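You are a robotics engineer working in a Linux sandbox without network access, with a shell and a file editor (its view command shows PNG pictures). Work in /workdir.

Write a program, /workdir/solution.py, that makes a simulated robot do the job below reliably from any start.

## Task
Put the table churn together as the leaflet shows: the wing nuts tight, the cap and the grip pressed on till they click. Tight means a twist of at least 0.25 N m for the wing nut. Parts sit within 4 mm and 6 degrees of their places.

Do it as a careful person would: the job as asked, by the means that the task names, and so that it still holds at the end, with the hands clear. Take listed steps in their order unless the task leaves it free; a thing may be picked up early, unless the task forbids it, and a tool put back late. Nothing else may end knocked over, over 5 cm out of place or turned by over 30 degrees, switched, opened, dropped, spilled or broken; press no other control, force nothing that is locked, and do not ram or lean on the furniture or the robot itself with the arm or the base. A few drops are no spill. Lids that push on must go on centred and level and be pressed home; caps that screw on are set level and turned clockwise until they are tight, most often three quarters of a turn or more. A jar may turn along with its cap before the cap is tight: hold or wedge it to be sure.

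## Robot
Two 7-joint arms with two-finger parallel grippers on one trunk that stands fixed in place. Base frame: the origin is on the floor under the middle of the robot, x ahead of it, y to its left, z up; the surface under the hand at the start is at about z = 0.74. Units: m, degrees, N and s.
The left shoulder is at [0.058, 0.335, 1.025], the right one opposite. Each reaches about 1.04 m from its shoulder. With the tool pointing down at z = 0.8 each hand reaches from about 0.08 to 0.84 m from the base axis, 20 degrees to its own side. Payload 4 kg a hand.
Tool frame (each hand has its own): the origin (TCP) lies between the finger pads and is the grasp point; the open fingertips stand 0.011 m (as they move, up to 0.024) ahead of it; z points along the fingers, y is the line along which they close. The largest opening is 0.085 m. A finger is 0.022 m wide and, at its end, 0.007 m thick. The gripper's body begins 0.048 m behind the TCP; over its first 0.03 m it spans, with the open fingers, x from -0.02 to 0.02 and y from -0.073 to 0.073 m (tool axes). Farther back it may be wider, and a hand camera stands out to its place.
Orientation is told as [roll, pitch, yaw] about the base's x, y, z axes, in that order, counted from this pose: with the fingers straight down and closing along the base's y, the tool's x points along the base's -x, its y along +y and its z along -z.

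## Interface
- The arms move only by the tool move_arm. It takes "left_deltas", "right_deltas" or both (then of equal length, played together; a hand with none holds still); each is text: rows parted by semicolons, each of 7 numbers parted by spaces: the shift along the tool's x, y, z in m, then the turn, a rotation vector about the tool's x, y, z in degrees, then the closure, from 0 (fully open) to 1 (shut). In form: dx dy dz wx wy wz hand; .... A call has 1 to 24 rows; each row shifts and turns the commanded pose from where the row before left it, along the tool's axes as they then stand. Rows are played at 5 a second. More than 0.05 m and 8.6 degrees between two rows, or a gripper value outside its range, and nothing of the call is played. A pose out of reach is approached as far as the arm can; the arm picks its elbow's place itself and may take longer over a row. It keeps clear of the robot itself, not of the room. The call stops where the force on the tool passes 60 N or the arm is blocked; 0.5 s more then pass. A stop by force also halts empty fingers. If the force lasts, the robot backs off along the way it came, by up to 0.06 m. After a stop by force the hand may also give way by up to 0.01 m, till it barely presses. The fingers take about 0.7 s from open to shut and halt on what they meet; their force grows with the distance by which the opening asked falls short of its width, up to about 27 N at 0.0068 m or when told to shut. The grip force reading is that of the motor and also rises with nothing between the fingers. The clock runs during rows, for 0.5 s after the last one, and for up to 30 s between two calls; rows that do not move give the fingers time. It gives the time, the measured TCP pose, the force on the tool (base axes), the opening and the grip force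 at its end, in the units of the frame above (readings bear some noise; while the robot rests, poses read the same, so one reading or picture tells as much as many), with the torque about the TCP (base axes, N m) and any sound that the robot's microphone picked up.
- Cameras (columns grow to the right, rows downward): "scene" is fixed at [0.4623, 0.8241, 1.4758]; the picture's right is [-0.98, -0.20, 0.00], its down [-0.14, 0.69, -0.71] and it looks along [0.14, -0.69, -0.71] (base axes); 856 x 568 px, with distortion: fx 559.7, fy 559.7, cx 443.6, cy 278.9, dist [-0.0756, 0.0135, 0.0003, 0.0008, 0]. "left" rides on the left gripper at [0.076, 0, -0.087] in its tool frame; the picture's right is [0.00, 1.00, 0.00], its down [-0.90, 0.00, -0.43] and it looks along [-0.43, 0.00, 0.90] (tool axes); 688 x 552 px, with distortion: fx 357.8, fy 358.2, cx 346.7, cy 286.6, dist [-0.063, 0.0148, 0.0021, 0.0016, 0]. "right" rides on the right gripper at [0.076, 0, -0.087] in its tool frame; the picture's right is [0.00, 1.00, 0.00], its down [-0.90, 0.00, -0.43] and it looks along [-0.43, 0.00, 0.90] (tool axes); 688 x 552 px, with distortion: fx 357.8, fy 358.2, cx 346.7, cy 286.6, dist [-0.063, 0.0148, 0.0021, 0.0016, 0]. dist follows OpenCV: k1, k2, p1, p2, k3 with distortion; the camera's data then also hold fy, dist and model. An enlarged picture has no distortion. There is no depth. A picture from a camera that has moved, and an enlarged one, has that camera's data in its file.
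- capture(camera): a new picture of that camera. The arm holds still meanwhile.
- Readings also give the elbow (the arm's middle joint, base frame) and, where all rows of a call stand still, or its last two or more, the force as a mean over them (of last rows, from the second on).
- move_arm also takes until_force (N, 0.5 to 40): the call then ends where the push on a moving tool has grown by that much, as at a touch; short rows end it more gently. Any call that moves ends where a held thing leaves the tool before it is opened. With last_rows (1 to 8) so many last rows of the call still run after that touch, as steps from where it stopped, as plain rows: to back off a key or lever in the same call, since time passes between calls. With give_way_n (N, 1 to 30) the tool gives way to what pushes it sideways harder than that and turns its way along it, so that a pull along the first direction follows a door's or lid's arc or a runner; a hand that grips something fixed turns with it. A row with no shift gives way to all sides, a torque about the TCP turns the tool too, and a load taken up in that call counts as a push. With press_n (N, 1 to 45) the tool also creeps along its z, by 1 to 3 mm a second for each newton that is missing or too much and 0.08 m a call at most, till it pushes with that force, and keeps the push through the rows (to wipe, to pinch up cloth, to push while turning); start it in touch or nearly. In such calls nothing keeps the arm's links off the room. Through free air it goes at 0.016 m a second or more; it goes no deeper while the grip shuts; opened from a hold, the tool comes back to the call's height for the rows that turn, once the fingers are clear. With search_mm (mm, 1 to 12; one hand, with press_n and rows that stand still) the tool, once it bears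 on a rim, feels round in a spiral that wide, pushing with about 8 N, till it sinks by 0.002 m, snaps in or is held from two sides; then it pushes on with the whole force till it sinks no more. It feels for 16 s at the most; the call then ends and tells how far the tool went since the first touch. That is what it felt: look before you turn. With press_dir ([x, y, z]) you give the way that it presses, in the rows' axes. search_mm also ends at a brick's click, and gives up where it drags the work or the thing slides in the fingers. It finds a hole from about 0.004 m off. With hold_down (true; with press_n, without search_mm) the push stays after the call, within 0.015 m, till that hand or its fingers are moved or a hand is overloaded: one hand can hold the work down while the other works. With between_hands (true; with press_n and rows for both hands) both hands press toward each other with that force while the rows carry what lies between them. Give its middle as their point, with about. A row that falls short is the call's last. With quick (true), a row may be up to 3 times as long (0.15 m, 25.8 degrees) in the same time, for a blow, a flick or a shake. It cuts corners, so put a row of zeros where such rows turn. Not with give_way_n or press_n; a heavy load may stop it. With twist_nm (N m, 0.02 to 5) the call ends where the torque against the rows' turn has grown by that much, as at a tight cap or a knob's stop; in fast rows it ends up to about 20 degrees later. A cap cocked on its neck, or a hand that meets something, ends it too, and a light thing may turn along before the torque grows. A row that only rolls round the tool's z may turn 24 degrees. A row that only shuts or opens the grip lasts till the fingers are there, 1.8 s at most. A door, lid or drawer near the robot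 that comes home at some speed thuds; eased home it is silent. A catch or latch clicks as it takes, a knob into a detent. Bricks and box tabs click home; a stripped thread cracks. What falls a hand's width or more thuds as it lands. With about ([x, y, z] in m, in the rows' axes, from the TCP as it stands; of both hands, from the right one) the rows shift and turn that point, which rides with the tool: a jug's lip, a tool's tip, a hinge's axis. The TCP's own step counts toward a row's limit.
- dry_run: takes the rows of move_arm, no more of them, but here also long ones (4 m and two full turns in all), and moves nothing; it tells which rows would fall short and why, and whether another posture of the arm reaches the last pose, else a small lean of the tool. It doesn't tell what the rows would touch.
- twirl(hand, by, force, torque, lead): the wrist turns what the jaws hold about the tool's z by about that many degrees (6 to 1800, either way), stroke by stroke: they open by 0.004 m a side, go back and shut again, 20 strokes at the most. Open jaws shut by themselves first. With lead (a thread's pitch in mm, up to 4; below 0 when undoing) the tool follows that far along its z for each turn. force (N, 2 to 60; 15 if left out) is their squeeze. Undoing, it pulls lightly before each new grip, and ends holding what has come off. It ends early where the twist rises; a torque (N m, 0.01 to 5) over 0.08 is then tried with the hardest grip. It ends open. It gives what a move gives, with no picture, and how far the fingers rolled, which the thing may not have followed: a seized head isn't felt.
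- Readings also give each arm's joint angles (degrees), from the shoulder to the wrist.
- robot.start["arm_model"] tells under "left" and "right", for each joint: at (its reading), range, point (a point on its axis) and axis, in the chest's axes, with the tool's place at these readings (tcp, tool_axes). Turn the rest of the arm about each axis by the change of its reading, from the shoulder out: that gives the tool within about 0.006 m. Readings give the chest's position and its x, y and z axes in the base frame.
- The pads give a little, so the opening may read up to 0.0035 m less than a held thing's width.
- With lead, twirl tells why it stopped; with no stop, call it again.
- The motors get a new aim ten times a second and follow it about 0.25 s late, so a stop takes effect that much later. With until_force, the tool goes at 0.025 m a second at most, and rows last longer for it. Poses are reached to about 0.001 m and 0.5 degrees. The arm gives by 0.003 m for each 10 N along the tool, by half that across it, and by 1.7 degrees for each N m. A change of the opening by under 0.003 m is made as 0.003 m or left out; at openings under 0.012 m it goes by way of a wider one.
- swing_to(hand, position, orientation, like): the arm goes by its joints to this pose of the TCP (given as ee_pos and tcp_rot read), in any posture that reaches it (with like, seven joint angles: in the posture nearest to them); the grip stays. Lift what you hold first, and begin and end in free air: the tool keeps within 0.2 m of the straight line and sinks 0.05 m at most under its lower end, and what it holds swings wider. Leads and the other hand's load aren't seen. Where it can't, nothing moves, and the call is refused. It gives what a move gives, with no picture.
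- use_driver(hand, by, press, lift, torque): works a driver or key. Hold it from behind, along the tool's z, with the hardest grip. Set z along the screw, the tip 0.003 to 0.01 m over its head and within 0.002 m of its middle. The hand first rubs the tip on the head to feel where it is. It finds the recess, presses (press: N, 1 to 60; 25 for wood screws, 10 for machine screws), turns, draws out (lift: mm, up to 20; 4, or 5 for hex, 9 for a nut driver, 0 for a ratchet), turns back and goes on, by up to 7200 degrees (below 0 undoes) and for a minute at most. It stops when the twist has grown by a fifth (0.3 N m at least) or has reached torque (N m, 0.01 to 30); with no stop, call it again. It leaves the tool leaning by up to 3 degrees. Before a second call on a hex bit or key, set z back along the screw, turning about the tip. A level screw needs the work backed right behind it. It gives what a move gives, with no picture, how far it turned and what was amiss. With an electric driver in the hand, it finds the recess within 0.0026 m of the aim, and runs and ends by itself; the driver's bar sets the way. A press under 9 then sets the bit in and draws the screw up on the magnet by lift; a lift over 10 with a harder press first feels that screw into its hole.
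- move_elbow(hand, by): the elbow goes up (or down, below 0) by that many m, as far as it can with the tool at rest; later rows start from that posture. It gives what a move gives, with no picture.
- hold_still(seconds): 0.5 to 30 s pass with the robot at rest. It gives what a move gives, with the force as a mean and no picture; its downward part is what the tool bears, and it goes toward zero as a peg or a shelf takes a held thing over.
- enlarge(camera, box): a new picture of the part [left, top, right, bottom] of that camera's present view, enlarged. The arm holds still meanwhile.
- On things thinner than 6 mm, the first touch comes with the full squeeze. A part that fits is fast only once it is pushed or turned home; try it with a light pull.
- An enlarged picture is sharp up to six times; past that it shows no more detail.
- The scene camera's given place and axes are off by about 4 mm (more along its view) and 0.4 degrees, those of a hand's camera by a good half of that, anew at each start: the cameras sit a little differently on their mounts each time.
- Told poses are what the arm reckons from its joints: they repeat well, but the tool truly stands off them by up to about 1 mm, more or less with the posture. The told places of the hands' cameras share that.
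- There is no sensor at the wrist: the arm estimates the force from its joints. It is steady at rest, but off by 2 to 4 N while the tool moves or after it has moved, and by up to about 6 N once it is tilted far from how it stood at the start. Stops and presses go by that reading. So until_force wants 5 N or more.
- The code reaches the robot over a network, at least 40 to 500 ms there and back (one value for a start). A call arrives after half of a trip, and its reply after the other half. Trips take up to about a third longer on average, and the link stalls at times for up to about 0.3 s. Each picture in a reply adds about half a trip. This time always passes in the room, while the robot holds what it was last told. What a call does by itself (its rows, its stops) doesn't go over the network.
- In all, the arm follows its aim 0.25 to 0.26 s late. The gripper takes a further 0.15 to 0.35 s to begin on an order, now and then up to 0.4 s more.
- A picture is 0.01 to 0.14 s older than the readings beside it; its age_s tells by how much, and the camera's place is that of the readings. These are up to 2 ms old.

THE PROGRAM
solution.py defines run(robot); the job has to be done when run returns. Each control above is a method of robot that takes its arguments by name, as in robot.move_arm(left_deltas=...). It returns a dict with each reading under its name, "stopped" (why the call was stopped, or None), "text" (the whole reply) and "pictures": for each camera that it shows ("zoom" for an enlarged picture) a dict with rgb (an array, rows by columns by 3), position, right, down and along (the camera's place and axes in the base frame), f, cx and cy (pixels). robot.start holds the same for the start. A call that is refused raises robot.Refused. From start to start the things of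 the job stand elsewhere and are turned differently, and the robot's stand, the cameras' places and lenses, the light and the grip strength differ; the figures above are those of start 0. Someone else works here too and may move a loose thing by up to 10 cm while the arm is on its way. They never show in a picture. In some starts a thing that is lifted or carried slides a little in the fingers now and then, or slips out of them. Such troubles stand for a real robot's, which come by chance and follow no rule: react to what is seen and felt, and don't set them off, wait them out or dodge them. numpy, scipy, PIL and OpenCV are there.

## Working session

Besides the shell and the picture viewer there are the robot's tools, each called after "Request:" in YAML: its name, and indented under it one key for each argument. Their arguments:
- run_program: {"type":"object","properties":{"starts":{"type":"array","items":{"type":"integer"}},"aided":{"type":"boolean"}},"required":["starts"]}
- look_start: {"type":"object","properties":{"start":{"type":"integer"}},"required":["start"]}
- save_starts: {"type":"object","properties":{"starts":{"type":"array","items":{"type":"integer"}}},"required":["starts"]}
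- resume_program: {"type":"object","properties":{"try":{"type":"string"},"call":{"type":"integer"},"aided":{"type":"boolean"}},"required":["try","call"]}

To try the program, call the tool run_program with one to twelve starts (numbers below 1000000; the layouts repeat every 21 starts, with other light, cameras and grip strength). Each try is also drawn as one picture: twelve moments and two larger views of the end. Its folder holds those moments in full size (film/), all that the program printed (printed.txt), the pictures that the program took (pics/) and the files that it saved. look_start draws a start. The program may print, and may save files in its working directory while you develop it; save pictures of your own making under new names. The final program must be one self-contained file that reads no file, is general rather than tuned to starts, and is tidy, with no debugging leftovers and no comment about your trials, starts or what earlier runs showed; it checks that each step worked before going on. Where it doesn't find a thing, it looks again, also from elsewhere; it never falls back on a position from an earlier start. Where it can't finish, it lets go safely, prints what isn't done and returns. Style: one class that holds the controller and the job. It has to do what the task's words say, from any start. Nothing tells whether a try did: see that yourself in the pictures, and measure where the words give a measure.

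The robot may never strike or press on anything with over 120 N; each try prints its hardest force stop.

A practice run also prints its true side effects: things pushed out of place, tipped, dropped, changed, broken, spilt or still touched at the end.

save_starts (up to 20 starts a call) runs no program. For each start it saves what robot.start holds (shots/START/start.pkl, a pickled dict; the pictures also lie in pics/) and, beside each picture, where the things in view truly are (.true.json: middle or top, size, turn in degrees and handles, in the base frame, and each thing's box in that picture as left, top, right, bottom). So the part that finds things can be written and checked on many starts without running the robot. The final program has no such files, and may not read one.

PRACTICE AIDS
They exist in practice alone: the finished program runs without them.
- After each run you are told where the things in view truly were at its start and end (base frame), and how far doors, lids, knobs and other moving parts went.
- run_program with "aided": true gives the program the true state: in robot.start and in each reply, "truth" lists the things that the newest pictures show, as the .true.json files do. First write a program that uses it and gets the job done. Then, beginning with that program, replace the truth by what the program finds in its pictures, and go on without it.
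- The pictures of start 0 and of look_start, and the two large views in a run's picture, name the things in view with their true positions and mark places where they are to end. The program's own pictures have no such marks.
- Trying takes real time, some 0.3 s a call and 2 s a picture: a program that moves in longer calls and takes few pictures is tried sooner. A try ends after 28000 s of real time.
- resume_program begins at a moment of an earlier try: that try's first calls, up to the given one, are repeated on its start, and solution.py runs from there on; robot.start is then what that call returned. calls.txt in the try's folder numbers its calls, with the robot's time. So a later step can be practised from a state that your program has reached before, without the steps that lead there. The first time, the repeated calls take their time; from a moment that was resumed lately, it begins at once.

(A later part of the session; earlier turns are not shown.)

Request:
run_program:
  starts: [400,401,402,403,404,405,406,407,408,409,410,411]
  aided: false

```text
start 400: the program ran to its end; ended at 1051 s after 508 calls; force stops 0; side effects: none; picture: runs/042_start400/film.png
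truly, at the start (base frame, m): churn tub middle [0.564, 0.096, 0.825], turned -174.0 degrees; cream can middle [0.615, 0.417, 0.796], turned -87.0 degrees; dasher middle [0.545, 0.318, 0.826], turned -67.0 degrees; can lid middle [0.47, 0.412, 0.757], turned -87.0 degrees; red bridge middle [0.536, -0.15, 0.751], turned 5.0 degrees; black crank middle [0.463, -0.292, 0.766], turned 31.0 degrees; wing nut middle [0.626, -0.212, 0.754], turned -15.0 degrees; wing nut middle [0.632, -0.278, 0.754], turned 15.0 degrees; shaft cap middle [0.499, -0.215, 0.752], turned -162.0 degrees; wooden grip middle [0.547, -0.285, 0.767], turned -85.0 degrees; crank tray middle [0.542, -0.22, 0.747], turned -85.0 degrees; cream can tray middle [0.547, 0.368, 0.747], turned -87.0 degrees; leaflet middle [0.882, -0.041, 0.873], turned -79.0 degrees
truly, at the end (base frame, m): churn tub middle [0.513, 0.053, 0.825], turned 167.0 degrees; cream can middle [0.514, 0.053, 0.806], turned -115.0 degrees; dasher middle [0.514, 0.054, 0.84], turned -18.0 degrees; can lid middle [0.514, 0.053, 0.864], turned -86.0 degrees; red bridge middle [0.514, 0.053, 0.889], turned -13.0 degrees; black crank middle [0.508, 0.029, 0.918], turned -104.0 degrees; wing nut middle [0.604, 0.031, 0.906], turned -68.0 degrees; wing nut middle [0.423, 0.074, 0.906], turned 140.0 degrees; shaft cap middle [0.514, 0.054, 0.92], turned -87.0 degrees; wooden grip middle [0.501, 0.0, 0.934], turned -23.0 degrees; cream can tray middle [0.547, 0.368, 0.747], turned -87.0 degrees; crank tray middle [0.542, -0.22, 0.747], turned -85.0 degrees
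The first nut is tight: it took a twist of 0.52 N m.
The second nut is tight: it took a twist of 0.65 N m.
Trouble: the grip is no longer where it was
The churn is put together.

start 401: the program ran to its end; ended at 1004 s after 585 calls; force stops 0; side effects: none; picture: runs/042_start401/film.png
truly, at the start (base frame, m): churn tub middle [0.566, 0.099, 0.825], turned -152.0 degrees; cream can middle [0.645, 0.42, 0.796], turned -109.0 degrees; dasher middle [0.543, 0.354, 0.826], turned -89.0 degrees; can lid middle [0.509, 0.47, 0.757], turned -109.0 degrees; red bridge middle [0.573, -0.09, 0.751], turned -2.0 degrees; black crank middle [0.489, -0.184, 0.766], turned -84.0 degrees; wing nut middle [0.656, -0.162, 0.754], turned -22.0 degrees; wing nut middle [0.654, -0.228, 0.754], turned 8.0 degrees; shaft cap middle [0.571, -0.16, 0.752], turned -92.0 degrees; wooden grip middle [0.55, -0.223, 0.756], turned -3.0 degrees; crank tray middle [0.571, -0.16, 0.747], turned -92.0 degrees; cream can tray middle [0.564, 0.4, 0.747], turned -109.0 degrees
truly, at the end (base frame, m): churn tub middle [0.522, 0.101, 0.825], turned 141.0 degrees; cream can middle [0.522, 0.101, 0.806], turned -165.0 degrees; dasher middle [0.522, 0.101, 0.84], turned 139.0 degrees; can lid middle [0.522, 0.101, 0.864], turned -116.0 degrees; red bridge middle [0.521, 0.101, 0.889], turned -39.0 degrees; black crank middle [0.505, 0.08, 0.918], turned -130.0 degrees; wing nut middle [0.594, 0.043, 0.906], turned -67.0 degrees; wing nut middle [0.449, 0.16, 0.906], turned -36.0 degrees; shaft cap middle [0.522, 0.101, 0.92], turned 152.0 degrees; wooden grip middle [0.486, 0.058, 0.934], turned 141.0 degrees; cream can tray middle [0.564, 0.4, 0.747], turned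 -109.0 degrees; crank tray middle [0.571, -0.16, 0.747], turned -92.0 degrees
The first nut is tight: it took a twist of 0.53 N m.
The second nut is tight: it took a twist of 0.56 N m.
The churn is put together.

start 402: the program ran to its end; ended at 809 s after 478 calls; force stops 0; side effects: none; picture: runs/042_start402/film.png
truly, at the start (base frame, m): churn tub middle [0.565, 0.016, 0.825], turned 74.0 degrees; cream can middle [0.605, 0.39, 0.796], turned -77.0 degrees; dasher middle [0.553, 0.281, 0.826], turned -57.0 degrees; can lid middle [0.463, 0.361, 0.757], turned -77.0 degrees; red bridge middle [0.562, -0.195, 0.751], turned -2.0 degrees; black crank middle [0.463, -0.301, 0.766], turned 177.0 degrees; wing nut middle [0.644, -0.268, 0.754], turned -22.0 degrees; wing nut middle [0.641, -0.334, 0.754], turned 8.0 degrees; shaft cap middle [0.574, -0.261, 0.752], turned 26.0 degrees; wooden grip middle [0.557, -0.331, 0.767], turned -92.0 degrees; crank tray middle [0.559, -0.265, 0.747], turned -92.0 degrees; cream can tray middle [0.547, 0.331, 0.747], turned -77.0 degrees
truly, at the end (base frame, m): churn tub middle [0.557, 0.009, 0.825], turned 64.0 degrees; cream can middle [0.557, 0.009, 0.806], turned -28.0 degrees; dasher middle [0.558, 0.008, 0.84], turned 62.0 degrees; can lid middle [0.558, 0.009, 0.864], turned -75.0 degrees; red bridge middle [0.557, 0.009, 0.889], turned -116.0 degrees; black crank middle [0.534, 0.02, 0.918], turned 153.0 degrees; wing nut middle [0.597, 0.093, 0.906], turned -51.0 degrees; wing nut middle [0.516, -0.075, 0.906], turned 111.0 degrees; shaft cap middle [0.558, 0.008, 0.92], turned 92.0 degrees; wooden grip middle [0.508, 0.033, 0.934], turned -15.0 degrees; cream can tray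 middle [0.547, 0.331, 0.747], turned -77.0 degrees; crank tray middle [0.559, -0.265, 0.747], turned -92.0 degrees
The first nut is tight: it took a twist of 0.45 N m.
The second nut is tight: it took a twist of 0.63 N m.
The churn is put together.

start 403: the program ran to its end; ended at 812 s after 461 calls; force stops 0; side effects: none; picture: runs/042_start403/film.png
truly, at the start (base frame, m): churn tub middle [0.42, -0.063, 0.825], turned -45.0 degrees; cream can middle [0.614, 0.262, 0.796], turned -87.0 degrees; dasher middle [0.544, 0.163, 0.826], turned -67.0 degrees; can lid middle [0.482, 0.28, 0.757], turned -172.0 degrees; red bridge middle [0.594, -0.308, 0.751], turned -17.0 degrees; black crank middle [0.48, -0.358, 0.766], turned 53.0 degrees; wing nut middle [0.655, -0.4, 0.754], turned -37.0 degrees; wing nut middle [0.636, -0.463, 0.754], turned -7.0 degrees; shaft cap middle [0.552, -0.395, 0.752], turned -171.0 degrees; wooden grip middle [0.555, -0.438, 0.767], turned -107.0 degrees; crank tray middle [0.574, -0.375, 0.747], turned -107.0 degrees; cream can tray middle [0.547, 0.213, 0.747], turned -87.0 degrees
truly, at the end (base frame, m): churn tub middle [0.413, -0.069, 0.825], turned -59.0 degrees; cream can middle [0.413, -0.069, 0.806], turned -149.0 degrees; dasher middle [0.413, -0.068, 0.84], turned 31.0 degrees; can lid middle [0.413, -0.068, 0.864], turned -170.0 degrees; red bridge middle [0.413, -0.069, 0.889], turned -58.0 degrees; black crank middle [0.391, -0.082, 0.918], turned -148.0 degrees; wing nut middle [0.365, 0.01, 0.906], turned -56.0 degrees; wing nut middle [0.462, -0.148, 0.906], turned 112.0 degrees; shaft cap middle [0.413, -0.068, 0.92], turned -46.0 degrees; wooden grip middle [0.366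, -0.097, 0.934], turned -17.0 degrees; crank tray middle [0.574, -0.375, 0.747], turned -107.0 degrees; cream can tray middle [0.547, 0.213, 0.747], turned -87.0 degrees
The first nut is tight: it took a twist of 0.61 N m.
The second nut is tight: it took a twist of 0.68 N m.
The churn is put together.

start 404: the program ran to its end; ended at 1052 s after 539 calls; force stops 0; side effects: none; picture: runs/042_start404/film.png
truly, at the start (base frame, m): churn tub middle [0.638, 0.023, 0.825], turned 30.0 degrees; cream can middle [0.661, 0.374, 0.796], turned -84.0 degrees; dasher middle [0.597, 0.271, 0.826], turned -64.0 degrees; can lid middle [0.517, 0.361, 0.757], turned -84.0 degrees; red bridge middle [0.622, -0.2, 0.751], turned 10.0 degrees; black crank middle [0.545, -0.308, 0.766], turned -66.0 degrees; wing nut middle [0.718, -0.254, 0.754], turned -10.0 degrees; wing nut middle [0.73, -0.319, 0.754], turned 20.0 degrees; shaft cap middle [0.634, -0.269, 0.752], turned -80.0 degrees; wooden grip middle [0.629, -0.331, 0.756], turned 145.0 degrees; cream can tray middle [0.597, 0.321, 0.747], turned -84.0 degrees; crank tray middle [0.634, -0.269, 0.747], turned -80.0 degrees
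truly, at the end (base frame, m): churn tub middle [0.536, -0.005, 0.825], turned 34.0 degrees; cream can middle [0.537, -0.006, 0.806], turned -50.0 degrees; dasher middle [0.538, -0.005, 0.84], turned -145.0 degrees; can lid middle [0.537, -0.005, 0.864], turned -80.0 degrees; red bridge middle [0.537, -0.005, 0.889], turned -146.0 degrees; black crank middle [0.523, 0.016, 0.918], turned 125.0 degrees; wing nut middle [0.612, 0.047, 0.906], turned -66.0 degrees; wing nut middle [0.459, -0.058, 0.906], turned 127.0 degrees; shaft cap middle [0.538, -0.005, 0.92], turned 168.0 degrees; wooden grip middle [0.506, 0.04, 0.934], turned 125.0 degrees; cream can tray middle [0.597, 0.321, 0.747], turned -84.0 degrees; crank tray middle [0.637, -0.269, 0.747], turned -79.0 degrees
The first nut is tight: it took a twist of 0.41 N m.
The second nut is tight: it took a twist of 0.59 N m.
The churn is put together.

start 405: the program ran to its end; ended at 1025 s after 515 calls; force stops 0; side effects: none; picture: runs/042_start405/film.png
truly, at the start (base frame, m): churn tub middle [0.598, -0.034, 0.825], turned -150.0 degrees; cream can middle [0.65, 0.332, 0.796], turned -90.0 degrees; dasher middle [0.576, 0.236, 0.826], turned -70.0 degrees; can lid middle [0.505, 0.334, 0.757], turned -90.0 degrees; red bridge middle [0.554, -0.275, 0.751], turned 1.0 degrees; black crank middle [0.475, -0.372, 0.766], turned -81.0 degrees; wing nut middle [0.641, -0.343, 0.754], turned -19.0 degrees; wing nut middle [0.642, -0.409, 0.754], turned 11.0 degrees; shaft cap middle [0.556, -0.345, 0.752], turned -89.0 degrees; wooden grip middle [0.526, -0.39, 0.756], turned 170.0 degrees; crank tray middle [0.556, -0.345, 0.747], turned -89.0 degrees; cream can tray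 middle [0.58, 0.286, 0.747], turned -90.0 degrees; leaflet middle [0.859, 0.001, 0.873], turned -90.0 degrees
truly, at the end (base frame, m): churn tub middle [0.559, -0.043, 0.825], turned -169.0 degrees; cream can middle [0.559, -0.043, 0.806], turned -78.0 degrees; dasher middle [0.558, -0.044, 0.84], turned 10.0 degrees; can lid middle [0.558, -0.043, 0.864], turned -81.0 degrees; red bridge middle [0.559, -0.043, 0.889], turned 11.0 degrees; black crank middle [0.563, -0.069, 0.918], turned -80.0 degrees; wing nut middle [0.468, -0.06, 0.906], turned -63.0 degrees; wing nut middle [0.65, -0.026, 0.906], turned 105.0 degrees; shaft cap middle [0.558, -0.044, 0.92], turned 58.0 degrees; wooden grip middle [0.568, -0.098, 0.934], turned -48.0 degrees; crank tray middle [0.556, -0.345, 0.747], turned -89.0 degrees; cream can tray middle [0.58, 0.286, 0.747], turned -90.0 degrees
The first nut is tight: it took a twist of 0.49 N m.
The second nut is tight: it took a twist of 0.60 N m.
The churn is put together.

start 406: the program ran to its end; ended at 1107 s after 599 calls; force stops 0; side effects: none; picture: runs/042_start406/film.png
truly, at the start (base frame, m): churn tub middle [0.674, 0.071, 0.825], turned -72.0 degrees; cream can middle [0.7, 0.42, 0.796], turned -89.0 degrees; dasher middle [0.626, 0.324, 0.826], turned -69.0 degrees; can lid middle [0.555, 0.422, 0.757], turned -89.0 degrees; red bridge middle [0.663, -0.161, 0.751], turned -4.0 degrees; black crank middle [0.544, -0.295, 0.766], turned 59.0 degrees; wing nut middle [0.743, -0.237, 0.754], turned -24.0 degrees; wing nut middle [0.738, -0.303, 0.754], turned 6.0 degrees; shaft cap middle [0.621, -0.287, 0.752], turned -19.0 degrees; wooden grip middle [0.568, -0.213, 0.756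], turned -141.0 degrees; crank tray middle [0.658, -0.231, 0.747], turned -94.0 degrees; cream can tray middle [0.631, 0.375, 0.747], turned -89.0 degrees
truly, at the end (base frame, m): churn tub middle [0.553, 0.029, 0.825], turned -89.0 degrees; cream can middle [0.552, 0.029, 0.806], turned -14.0 degrees; dasher middle [0.552, 0.03, 0.84], turned -177.0 degrees; can lid middle [0.552, 0.03, 0.864], turned -89.0 degrees; red bridge middle [0.552, 0.03, 0.889], turned -89.0 degrees; black crank middle [0.526, 0.029, 0.918], turned -177.0 degrees; wing nut middle [0.551, 0.122, 0.906], turned -69.0 degrees; wing nut middle [0.554, -0.064, 0.906], turned -74.0 degrees; shaft cap middle [0.552, 0.03, 0.92], turned -138.0 degrees; wooden grip middle [0.497, 0.027, 0.934], turned 125.0 degrees; cream can tray middle [0.631, 0.375, 0.747], turned -89.0 degrees; crank tray middle [0.658, -0.23, 0.747], turned -94.0 degrees
Trouble: the left arm stopped: stopped in row 4 (left hand): the held thing left the tool; the commanded pose is now the measured one
The first nut is tight: it took a twist of 0.54 N m.
The second nut is tight: it took a twist of 0.46 N m.
The churn is put together.

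start 407: the program ran to its end; ended at 996 s after 509 calls; force stops 0; side effects: none; picture: runs/042_start407/film.png
truly, at the start (base frame, m): churn tub middle [0.602, 0.129, 0.825], turned 116.0 degrees; cream can middle [0.625, 0.467, 0.796], turned -91.0 degrees; dasher middle [0.548, 0.374, 0.826], turned -71.0 degrees; can lid middle [0.48, 0.473, 0.757], turned -91.0 degrees; red bridge middle [0.53, -0.105, 0.751], turned 3.0 degrees; black crank middle [0.455, -0.216, 0.766], turned 16.0 degrees; wing nut middle [0.618, -0.171, 0.754], turned -17.0 degrees; wing nut middle [0.621, -0.237, 0.754], turned 13.0 degrees; shaft cap middle [0.546, -0.182, 0.752], turned 98.0 degrees; wooden grip middle [0.548, -0.237, 0.756], turned -2.0 degrees; crank tray middle [0.533, -0.175, 0.747], turned -87.0 degrees; cream can tray middle [0.554, 0.424, 0.747], turned -91.0 degrees; leaflet middle [0.857, 0.048, 0.873], turned -95.0 degrees
truly, at the end (base frame, m): churn tub middle [0.543, 0.078, 0.825], turned 109.0 degrees; cream can middle [0.544, 0.078, 0.806], turned -11.0 degrees; dasher middle [0.545, 0.077, 0.84], turned -161.0 degrees; can lid middle [0.545, 0.078, 0.864], turned -101.0 degrees; red bridge middle [0.544, 0.078, 0.889], turned -71.0 degrees; black crank middle [0.52, 0.07, 0.918], turned -162.0 degrees; wing nut middle [0.574, -0.01, 0.906], turned -53.0 degrees; wing nut middle [0.513, 0.166, 0.906], turned 127.0 degrees; shaft cap middle [0.545, 0.077, 0.92], turned 38.0 degrees; wooden grip middle [0.492, 0.061, 0.934], turned 138.0 degrees; cream can tray middle [0.554, 0.424, 0.747], turned -91.0 degrees; crank tray middle [0.536, -0.175, 0.747], turned -87.0 degrees
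The first nut is tight: it took a twist of 0.54 N m.
The second nut is tight: it took a twist of 0.61 N m.
The churn is put together.

start 408: the program ran to its end; ended at 1084 s after 532 calls; force stops 0; side effects: none; picture: runs/042_start408/film.png
truly, at the start (base frame, m): churn tub middle [0.674, -0.031, 0.825], turned 162.0 degrees; cream can middle [0.74, 0.286, 0.796], turned -105.0 degrees; dasher middle [0.643, 0.214, 0.826], turned -85.0 degrees; can lid middle [0.6, 0.326, 0.757], turned -105.0 degrees; red bridge middle [0.659, -0.27, 0.751], turned -2.0 degrees; black crank middle [0.542, -0.394, 0.766], turned 67.0 degrees; wing nut middle [0.742, -0.342, 0.754], turned -22.0 degrees; wing nut middle [0.74, -0.408, 0.754], turned 8.0 degrees; shaft cap middle [0.661, -0.364, 0.752], turned -55.0 degrees; wooden grip middle [0.616, -0.393, 0.756], turned 106.0 degrees; crank tray middle [0.657, -0.34, 0.747], turned -92.0 degrees; cream can tray middle [0.661, 0.261, 0.747], turned -105.0 degrees
truly, at the end (base frame, m): churn tub middle [0.582, -0.018, 0.825], turned 149.0 degrees; cream can middle [0.582, -0.017, 0.806], turned -161.0 degrees; dasher middle [0.581, -0.017, 0.84], turned 59.0 degrees; can lid middle [0.582, -0.016, 0.864], turned -105.0 degrees; red bridge middle [0.582, -0.017, 0.889], turned -31.0 degrees; black crank middle [0.569, -0.039, 0.918], turned -120.0 degrees; wing nut middle [0.662, -0.067, 0.906], turned -71.0 degrees; wing nut middle [0.503, 0.03, 0.906], turned 123.0 degrees; shaft cap middle [0.581, -0.017, 0.92], turned 113.0 degrees; wooden grip middle [0.554, -0.065, 0.934], turned -50.0 degrees; crank tray middle [0.658, -0.343, 0.747], turned -91.0 degrees; cream can tray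 middle [0.661, 0.261, 0.747], turned -105.0 degrees
The first nut is tight: it took a twist of 0.64 N m.
The second nut is tight: it took a twist of 0.50 N m.
The churn is put together.

start 409: the program ran to its end; ended at 1001 s after 571 calls; force stops 0; side effects: none; picture: runs/042_start409/film.png
truly, at the start (base frame, m): churn tub middle [0.622, 0.036, 0.825], turned 109.0 degrees; cream can middle [0.697, 0.392, 0.796], turned -84.0 degrees; dasher middle [0.632, 0.289, 0.826], turned -64.0 degrees; can lid middle [0.552, 0.379, 0.757], turned -84.0 degrees; red bridge middle [0.635, -0.191, 0.751], turned 1.0 degrees; black crank middle [0.552, -0.332, 0.766], turned -120.0 degrees; wing nut middle [0.721, -0.26, 0.754], turned -19.0 degrees; wing nut middle [0.722, -0.326, 0.754], turned 11.0 degrees; shaft cap middle [0.632, -0.276, 0.752], turned 135.0 degrees; wooden grip middle [0.614, -0.323, 0.756], turned 173.0 degrees; cream can tray middle [0.632, 0.339, 0.747], turned -84.0 degrees; crank tray middle [0.636, -0.261, 0.747], turned -89.0 degrees
truly, at the end (base frame, m): churn tub middle [0.587, 0.005, 0.825], turned 100.0 degrees; cream can middle [0.588, 0.005, 0.806], turned -2.0 degrees; dasher middle [0.588, 0.007, 0.84], turned -171.0 degrees; can lid middle [0.588, 0.006, 0.864], turned -76.0 degrees; red bridge middle [0.588, 0.006, 0.889], turned -80.0 degrees; black crank middle [0.562, 0.002, 0.918], turned -169.0 degrees; wing nut middle [0.572, 0.097, 0.906], turned -44.0 degrees; wing nut middle [0.602, -0.086, 0.906], turned 118.0 degrees; shaft cap middle [0.588, 0.007, 0.92], turned 106.0 degrees; wooden grip middle [0.534, -0.003, 0.934], turned 118.0 degrees; cream can tray middle [0.632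, 0.339, 0.747], turned -84.0 degrees; crank tray middle [0.636, -0.261, 0.747], turned -89.0 degrees
The first nut is tight: it took a twist of 0.64 N m.
The second nut is tight: it took a twist of 0.42 N m.
Trouble: the grip is no longer where it was
The churn is put together.

start 410: the program ran to its end; ended at 918 s after 496 calls; force stops 0; side effects: none; picture: runs/042_start410/film.png
truly, at the start (base frame, m): churn tub middle [0.615, 0.064, 0.825], turned 66.0 degrees; cream can middle [0.629, 0.401, 0.796], turned -97.0 degrees; dasher middle [0.542, 0.316, 0.826], turned -77.0 degrees; can lid middle [0.485, 0.423, 0.757], turned -97.0 degrees; red bridge middle [0.585, -0.169, 0.751], turned -9.0 degrees; black crank middle [0.464, -0.286, 0.766], turned 83.0 degrees; wing nut middle [0.658, -0.252, 0.754], turned -29.0 degrees; wing nut middle [0.647, -0.317, 0.754], turned 1.0 degrees; shaft cap middle [0.574, -0.238, 0.752], turned -99.0 degrees; wooden grip middle [0.587, -0.289, 0.756], turned 88.0 degrees; crank tray middle [0.574, -0.238, 0.747], turned -99.0 degrees; cream can tray middle [0.553, 0.365, 0.747], turned -97.0 degrees
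truly, at the end (base frame, m): churn tub middle [0.515, 0.03, 0.825], turned 53.0 degrees; cream can middle [0.516, 0.03, 0.806], turned -64.0 degrees; dasher middle [0.517, 0.029, 0.84], turned 52.0 degrees; can lid middle [0.517, 0.03, 0.864], turned -104.0 degrees; red bridge middle [0.516, 0.03, 0.889], turned -127.0 degrees; black crank middle [0.496, 0.044, 0.918], turned 143.0 degrees; wing nut middle [0.571, 0.104, 0.906], turned -62.0 degrees; wing nut middle [0.459, -0.044, 0.906], turned -47.0 degrees; shaft cap middle [0.517, 0.029, 0.92], turned 31.0 degrees; wooden grip middle [0.472, 0.062, 0.934], turned -66.0 degrees; cream can tray middle [0.553, 0.365, 0.747], turned -97.0 degrees; crank tray middle [0.574, -0.238, 0.747], turned -99.0 degrees
The first nut is tight: it took a twist of 0.48 N m.
The second nut is tight: it took a twist of 0.69 N m.
The churn is put together.

start 411: the program ran to its end; ended at 858 s after 488 calls; force stops 0; side effects: none; picture: runs/042_start411/film.png
truly, at the start (base frame, m): churn tub middle [0.646, -0.082, 0.825], turned 5.0 degrees; cream can middle [0.621, 0.29, 0.796], turned -76.0 degrees; dasher middle [0.571, 0.18, 0.826], turned -56.0 degrees; can lid middle [0.466, 0.274, 0.757], turned -74.0 degrees; red bridge middle [0.595, -0.29, 0.751], turned -17.0 degrees; black crank middle [0.502, -0.384, 0.766], turned 116.0 degrees; wing nut middle [0.656, -0.382, 0.754], turned -37.0 degrees; wing nut middle [0.636, -0.445, 0.754], turned -7.0 degrees; shaft cap middle [0.574, -0.357, 0.752], turned -107.0 degrees; wooden grip middle [0.555, -0.421, 0.767], turned -107.0 degrees; cream can tray middle [0.564, 0.23, 0.747], turned -76.0 degrees; crank tray middle [0.574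, -0.357, 0.747], turned -107.0 degrees
truly, at the end (base frame, m): churn tub middle [0.561, -0.044, 0.825], turned -15.0 degrees; cream can middle [0.561, -0.045, 0.806], turned -88.0 degrees; dasher middle [0.56, -0.045, 0.84], turned 75.0 degrees; can lid middle [0.56, -0.045, 0.864], turned -75.0 degrees; red bridge middle [0.56, -0.044, 0.889], turned -15.0 degrees; black crank middle [0.553, -0.071, 0.918], turned -104.0 degrees; wing nut middle [0.651, -0.069, 0.906], turned -68.0 degrees; wing nut middle [0.471, -0.02, 0.906], turned 123.0 degrees; shaft cap middle [0.56, -0.045, 0.92], turned -34.0 degrees; wooden grip middle [0.546, -0.099, 0.934], turned -41.0 degrees; crank tray middle [0.574, -0.358, 0.747], turned -107.0 degrees; cream can tray middle [0.564, 0.23, 0.747], turned -76.0 degrees
The first nut is tight: it took a twist of 0.44 N m.
The second nut is tight: it took a twist of 0.72 N m.
The churn is put together.
```

```bash
cd /workdir && md5sum solution.py dev/final_v9.py && wc -l solution.py && python3 -c "import ast;ast.parse(open('solution.py').read());print('ok')" && grep -n "open(\|truth\|\.save\|imwrite\|pickle" solution.py | head; ls runs | tail -15
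```

```text
c226d964aa0a396d023a9458e9ec320c  solution.py
c226d964aa0a396d023a9458e9ec320c  dev/final_v9.py
1704 solution.py
ok
039_start299
040_start305
041_start299
042_start400
042_start401
042_start402
042_start403
042_start404
042_start405
042_start406
042_start407
042_start408
042_start409
042_start410
042_start411
```

```bash
cd /workdir && ls runs/042_start400 runs/042_start400/film | head -40; ls runs/042_start400/pics | tail -6; for s in $(seq 400 411); do echo "== $s"; tail -n 4 runs/042_start$s/printed.txt; done
```

```text
runs/042_start400:
calls.txt
film
film.png
pics
printed.txt
solution.py

runs/042_start400/film:
00_0s.png
01_42s.png
02_69s.png
03_114s.png
04_171s.png
05_261s.png
06_324s.png
07_450s.png
08_621s.png
09_806s.png
10_897s.png
11_1051s.png
548_zoom.json
548_zoom.png
559_right.json
559_right.png
560_zoom.json
560_zoom.png
== 400
The first nut is tight: it took a twist of 0.52 N m.
The second nut is tight: it took a twist of 0.65 N m.
Trouble: the grip is no longer where it was
The churn is put together.
== 401
The first nut is tight: it took a twist of 0.53 N m.
The second nut is tight: it took a twist of 0.56 N m.
The churn is put together.
== 402
The first nut is tight: it took a twist of 0.45 N m.
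The second nut is tight: it took a twist of 0.63 N m.
The churn is put together.
== 403
The first nut is tight: it took a twist of 0.61 N m.
The second nut is tight: it took a twist of 0.68 N m.
The churn is put together.
== 404
The first nut is tight: it took a twist of 0.41 N m.
The second nut is tight: it took a twist of 0.59 N m.
The churn is put together.
== 405
The first nut is tight: it took a twist of 0.49 N m.
The second nut is tight: it took a twist of 0.60 N m.
The churn is put together.
== 406
Trouble: the left arm stopped: stopped in row 4 (left hand): the held thing left the tool; the commanded pose is now the measured one
The first nut is tight: it took a twist of 0.54 N m.
The second nut is tight: it took a twist of 0.46 N m.
The churn is put together.
== 407
The first nut is tight: it took a twist of 0.54 N m.
The second nut is tight: it took a twist of 0.61 N m.
The churn is put together.
== 408
The first nut is tight: it took a twist of 0.64 N m.
The second nut is tight: it took a twist of 0.50 N m.
The churn is put together.
== 409
The first nut is tight: it took a twist of 0.64 N m.
The second nut is tight: it took a twist of 0.42 N m.
Trouble: the grip is no longer where it was
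The churn is put together.
== 410
The first nut is tight: it took a twist of 0.48 N m.
The second nut is tight: it took a twist of 0.69 N m.
The churn is put together.
== 411
The first nut is tight: it took a twist of 0.44 N m.
The second nut is tight: it took a twist of 0.72 N m.
The churn is put together.
```

```bash
cd /workdir && md5sum runs/042_start4*/solution.py | awk '{print $1}' | sort | uniq -c && python3 - <<'E'
import glob
from PIL import Image, ImageDraw
ims=[]
for s in range(400,412):
    f=sorted(glob.glob(f'runs/042_start{s}/pics/*_right.png'))[-1]
    im=Image.open(f).convert('RGB').resize((516,414))
    ImageDraw.Draw(im).text((5,5),f'{s} {f.split("/")[-1]}',fill=(255,0,0))
    ims.append(im)
M=Image.new('RGB',(516*4,414*3))
for i,im in enumerate(ims): M.paste(im,((i%4)*516,(i//4)*414))
M.save('/tmp/final_montage.png')
E
```

```text
     12 c226d964aa0a396d023a9458e9ec320c
```

View /tmp/final_montage.png

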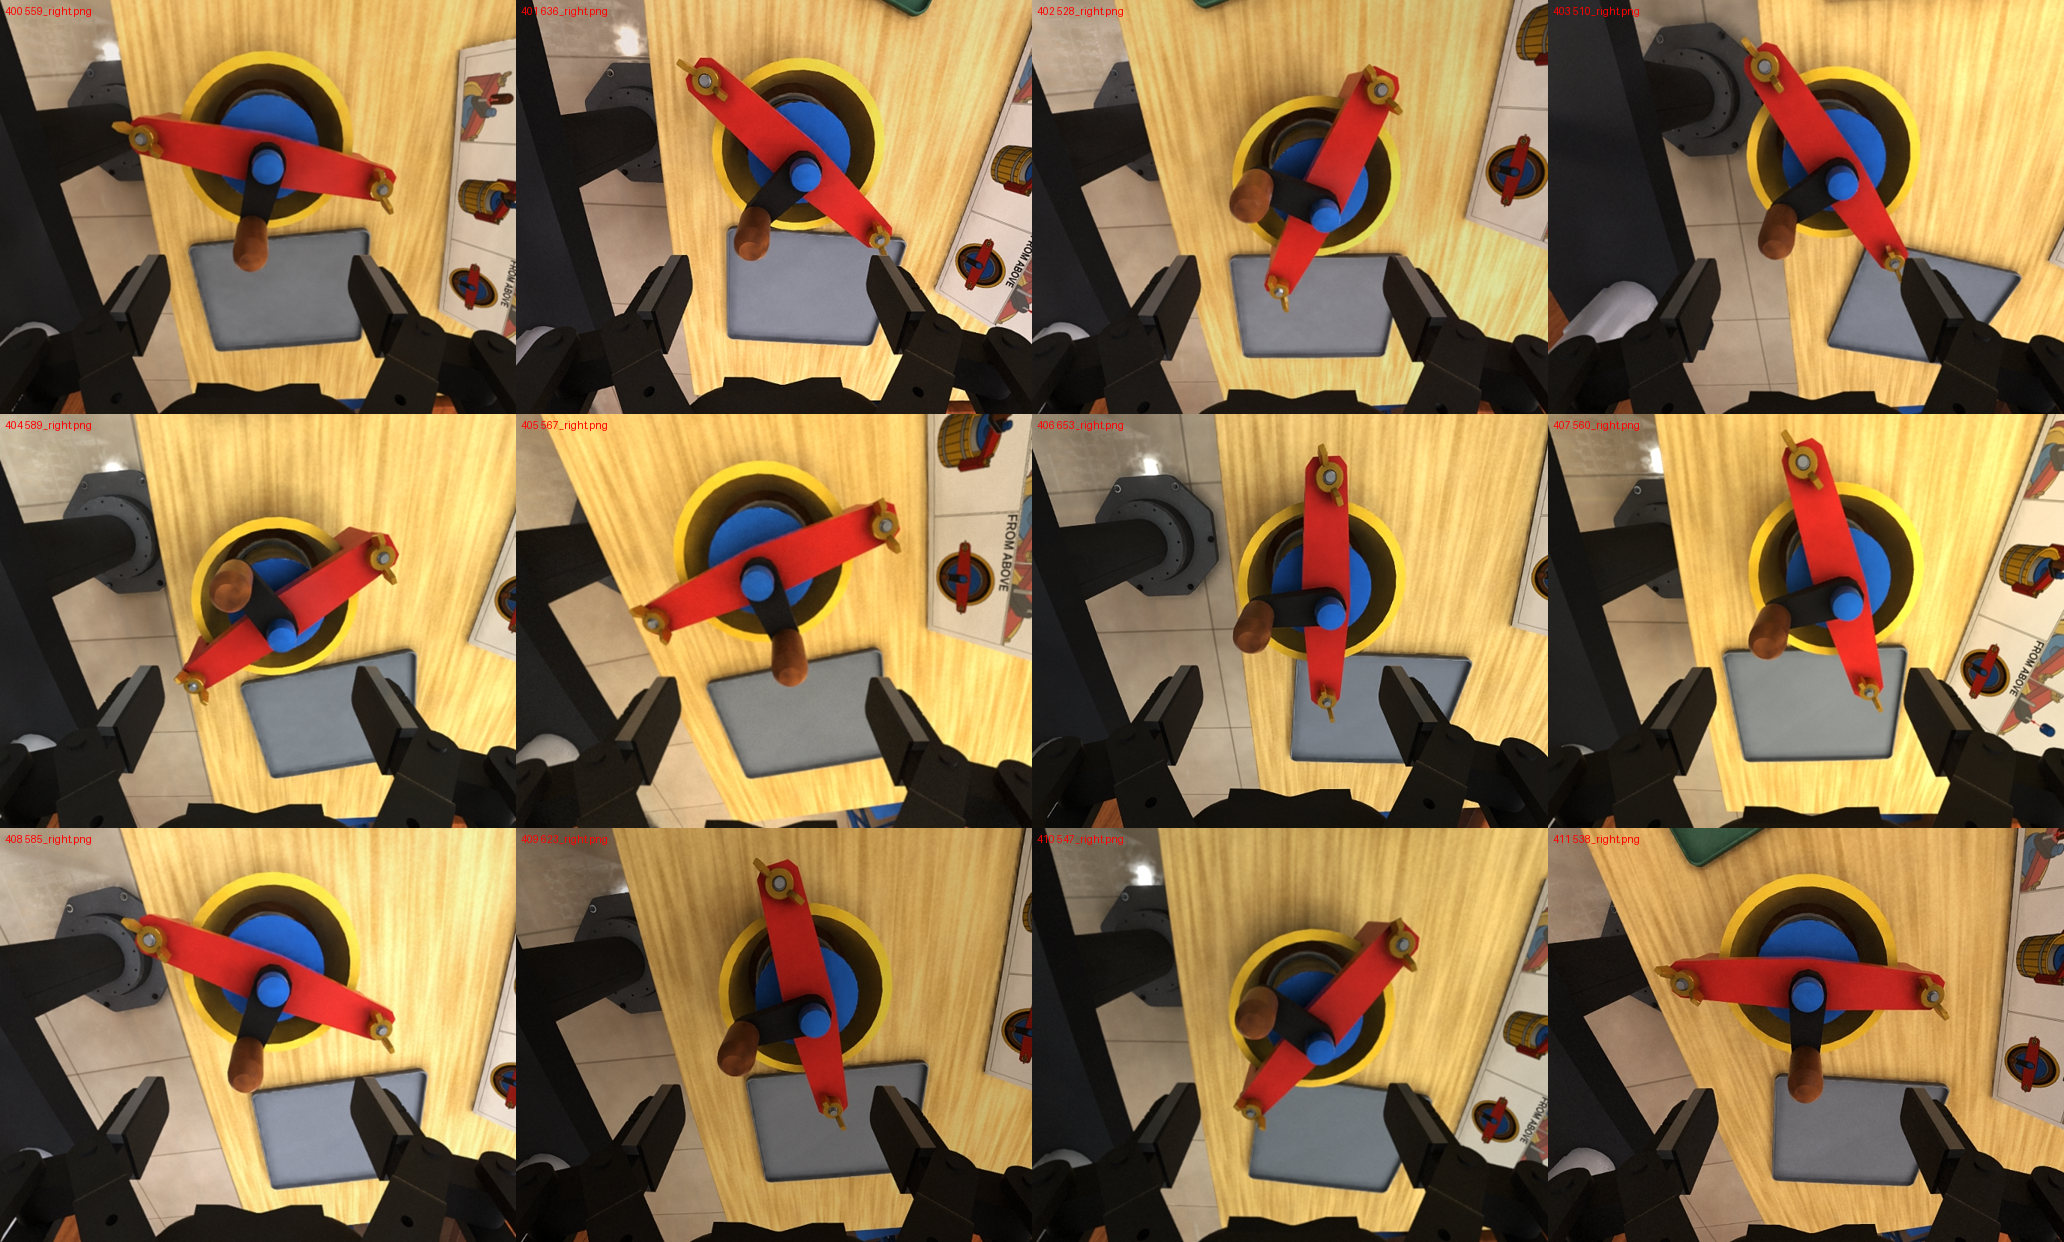

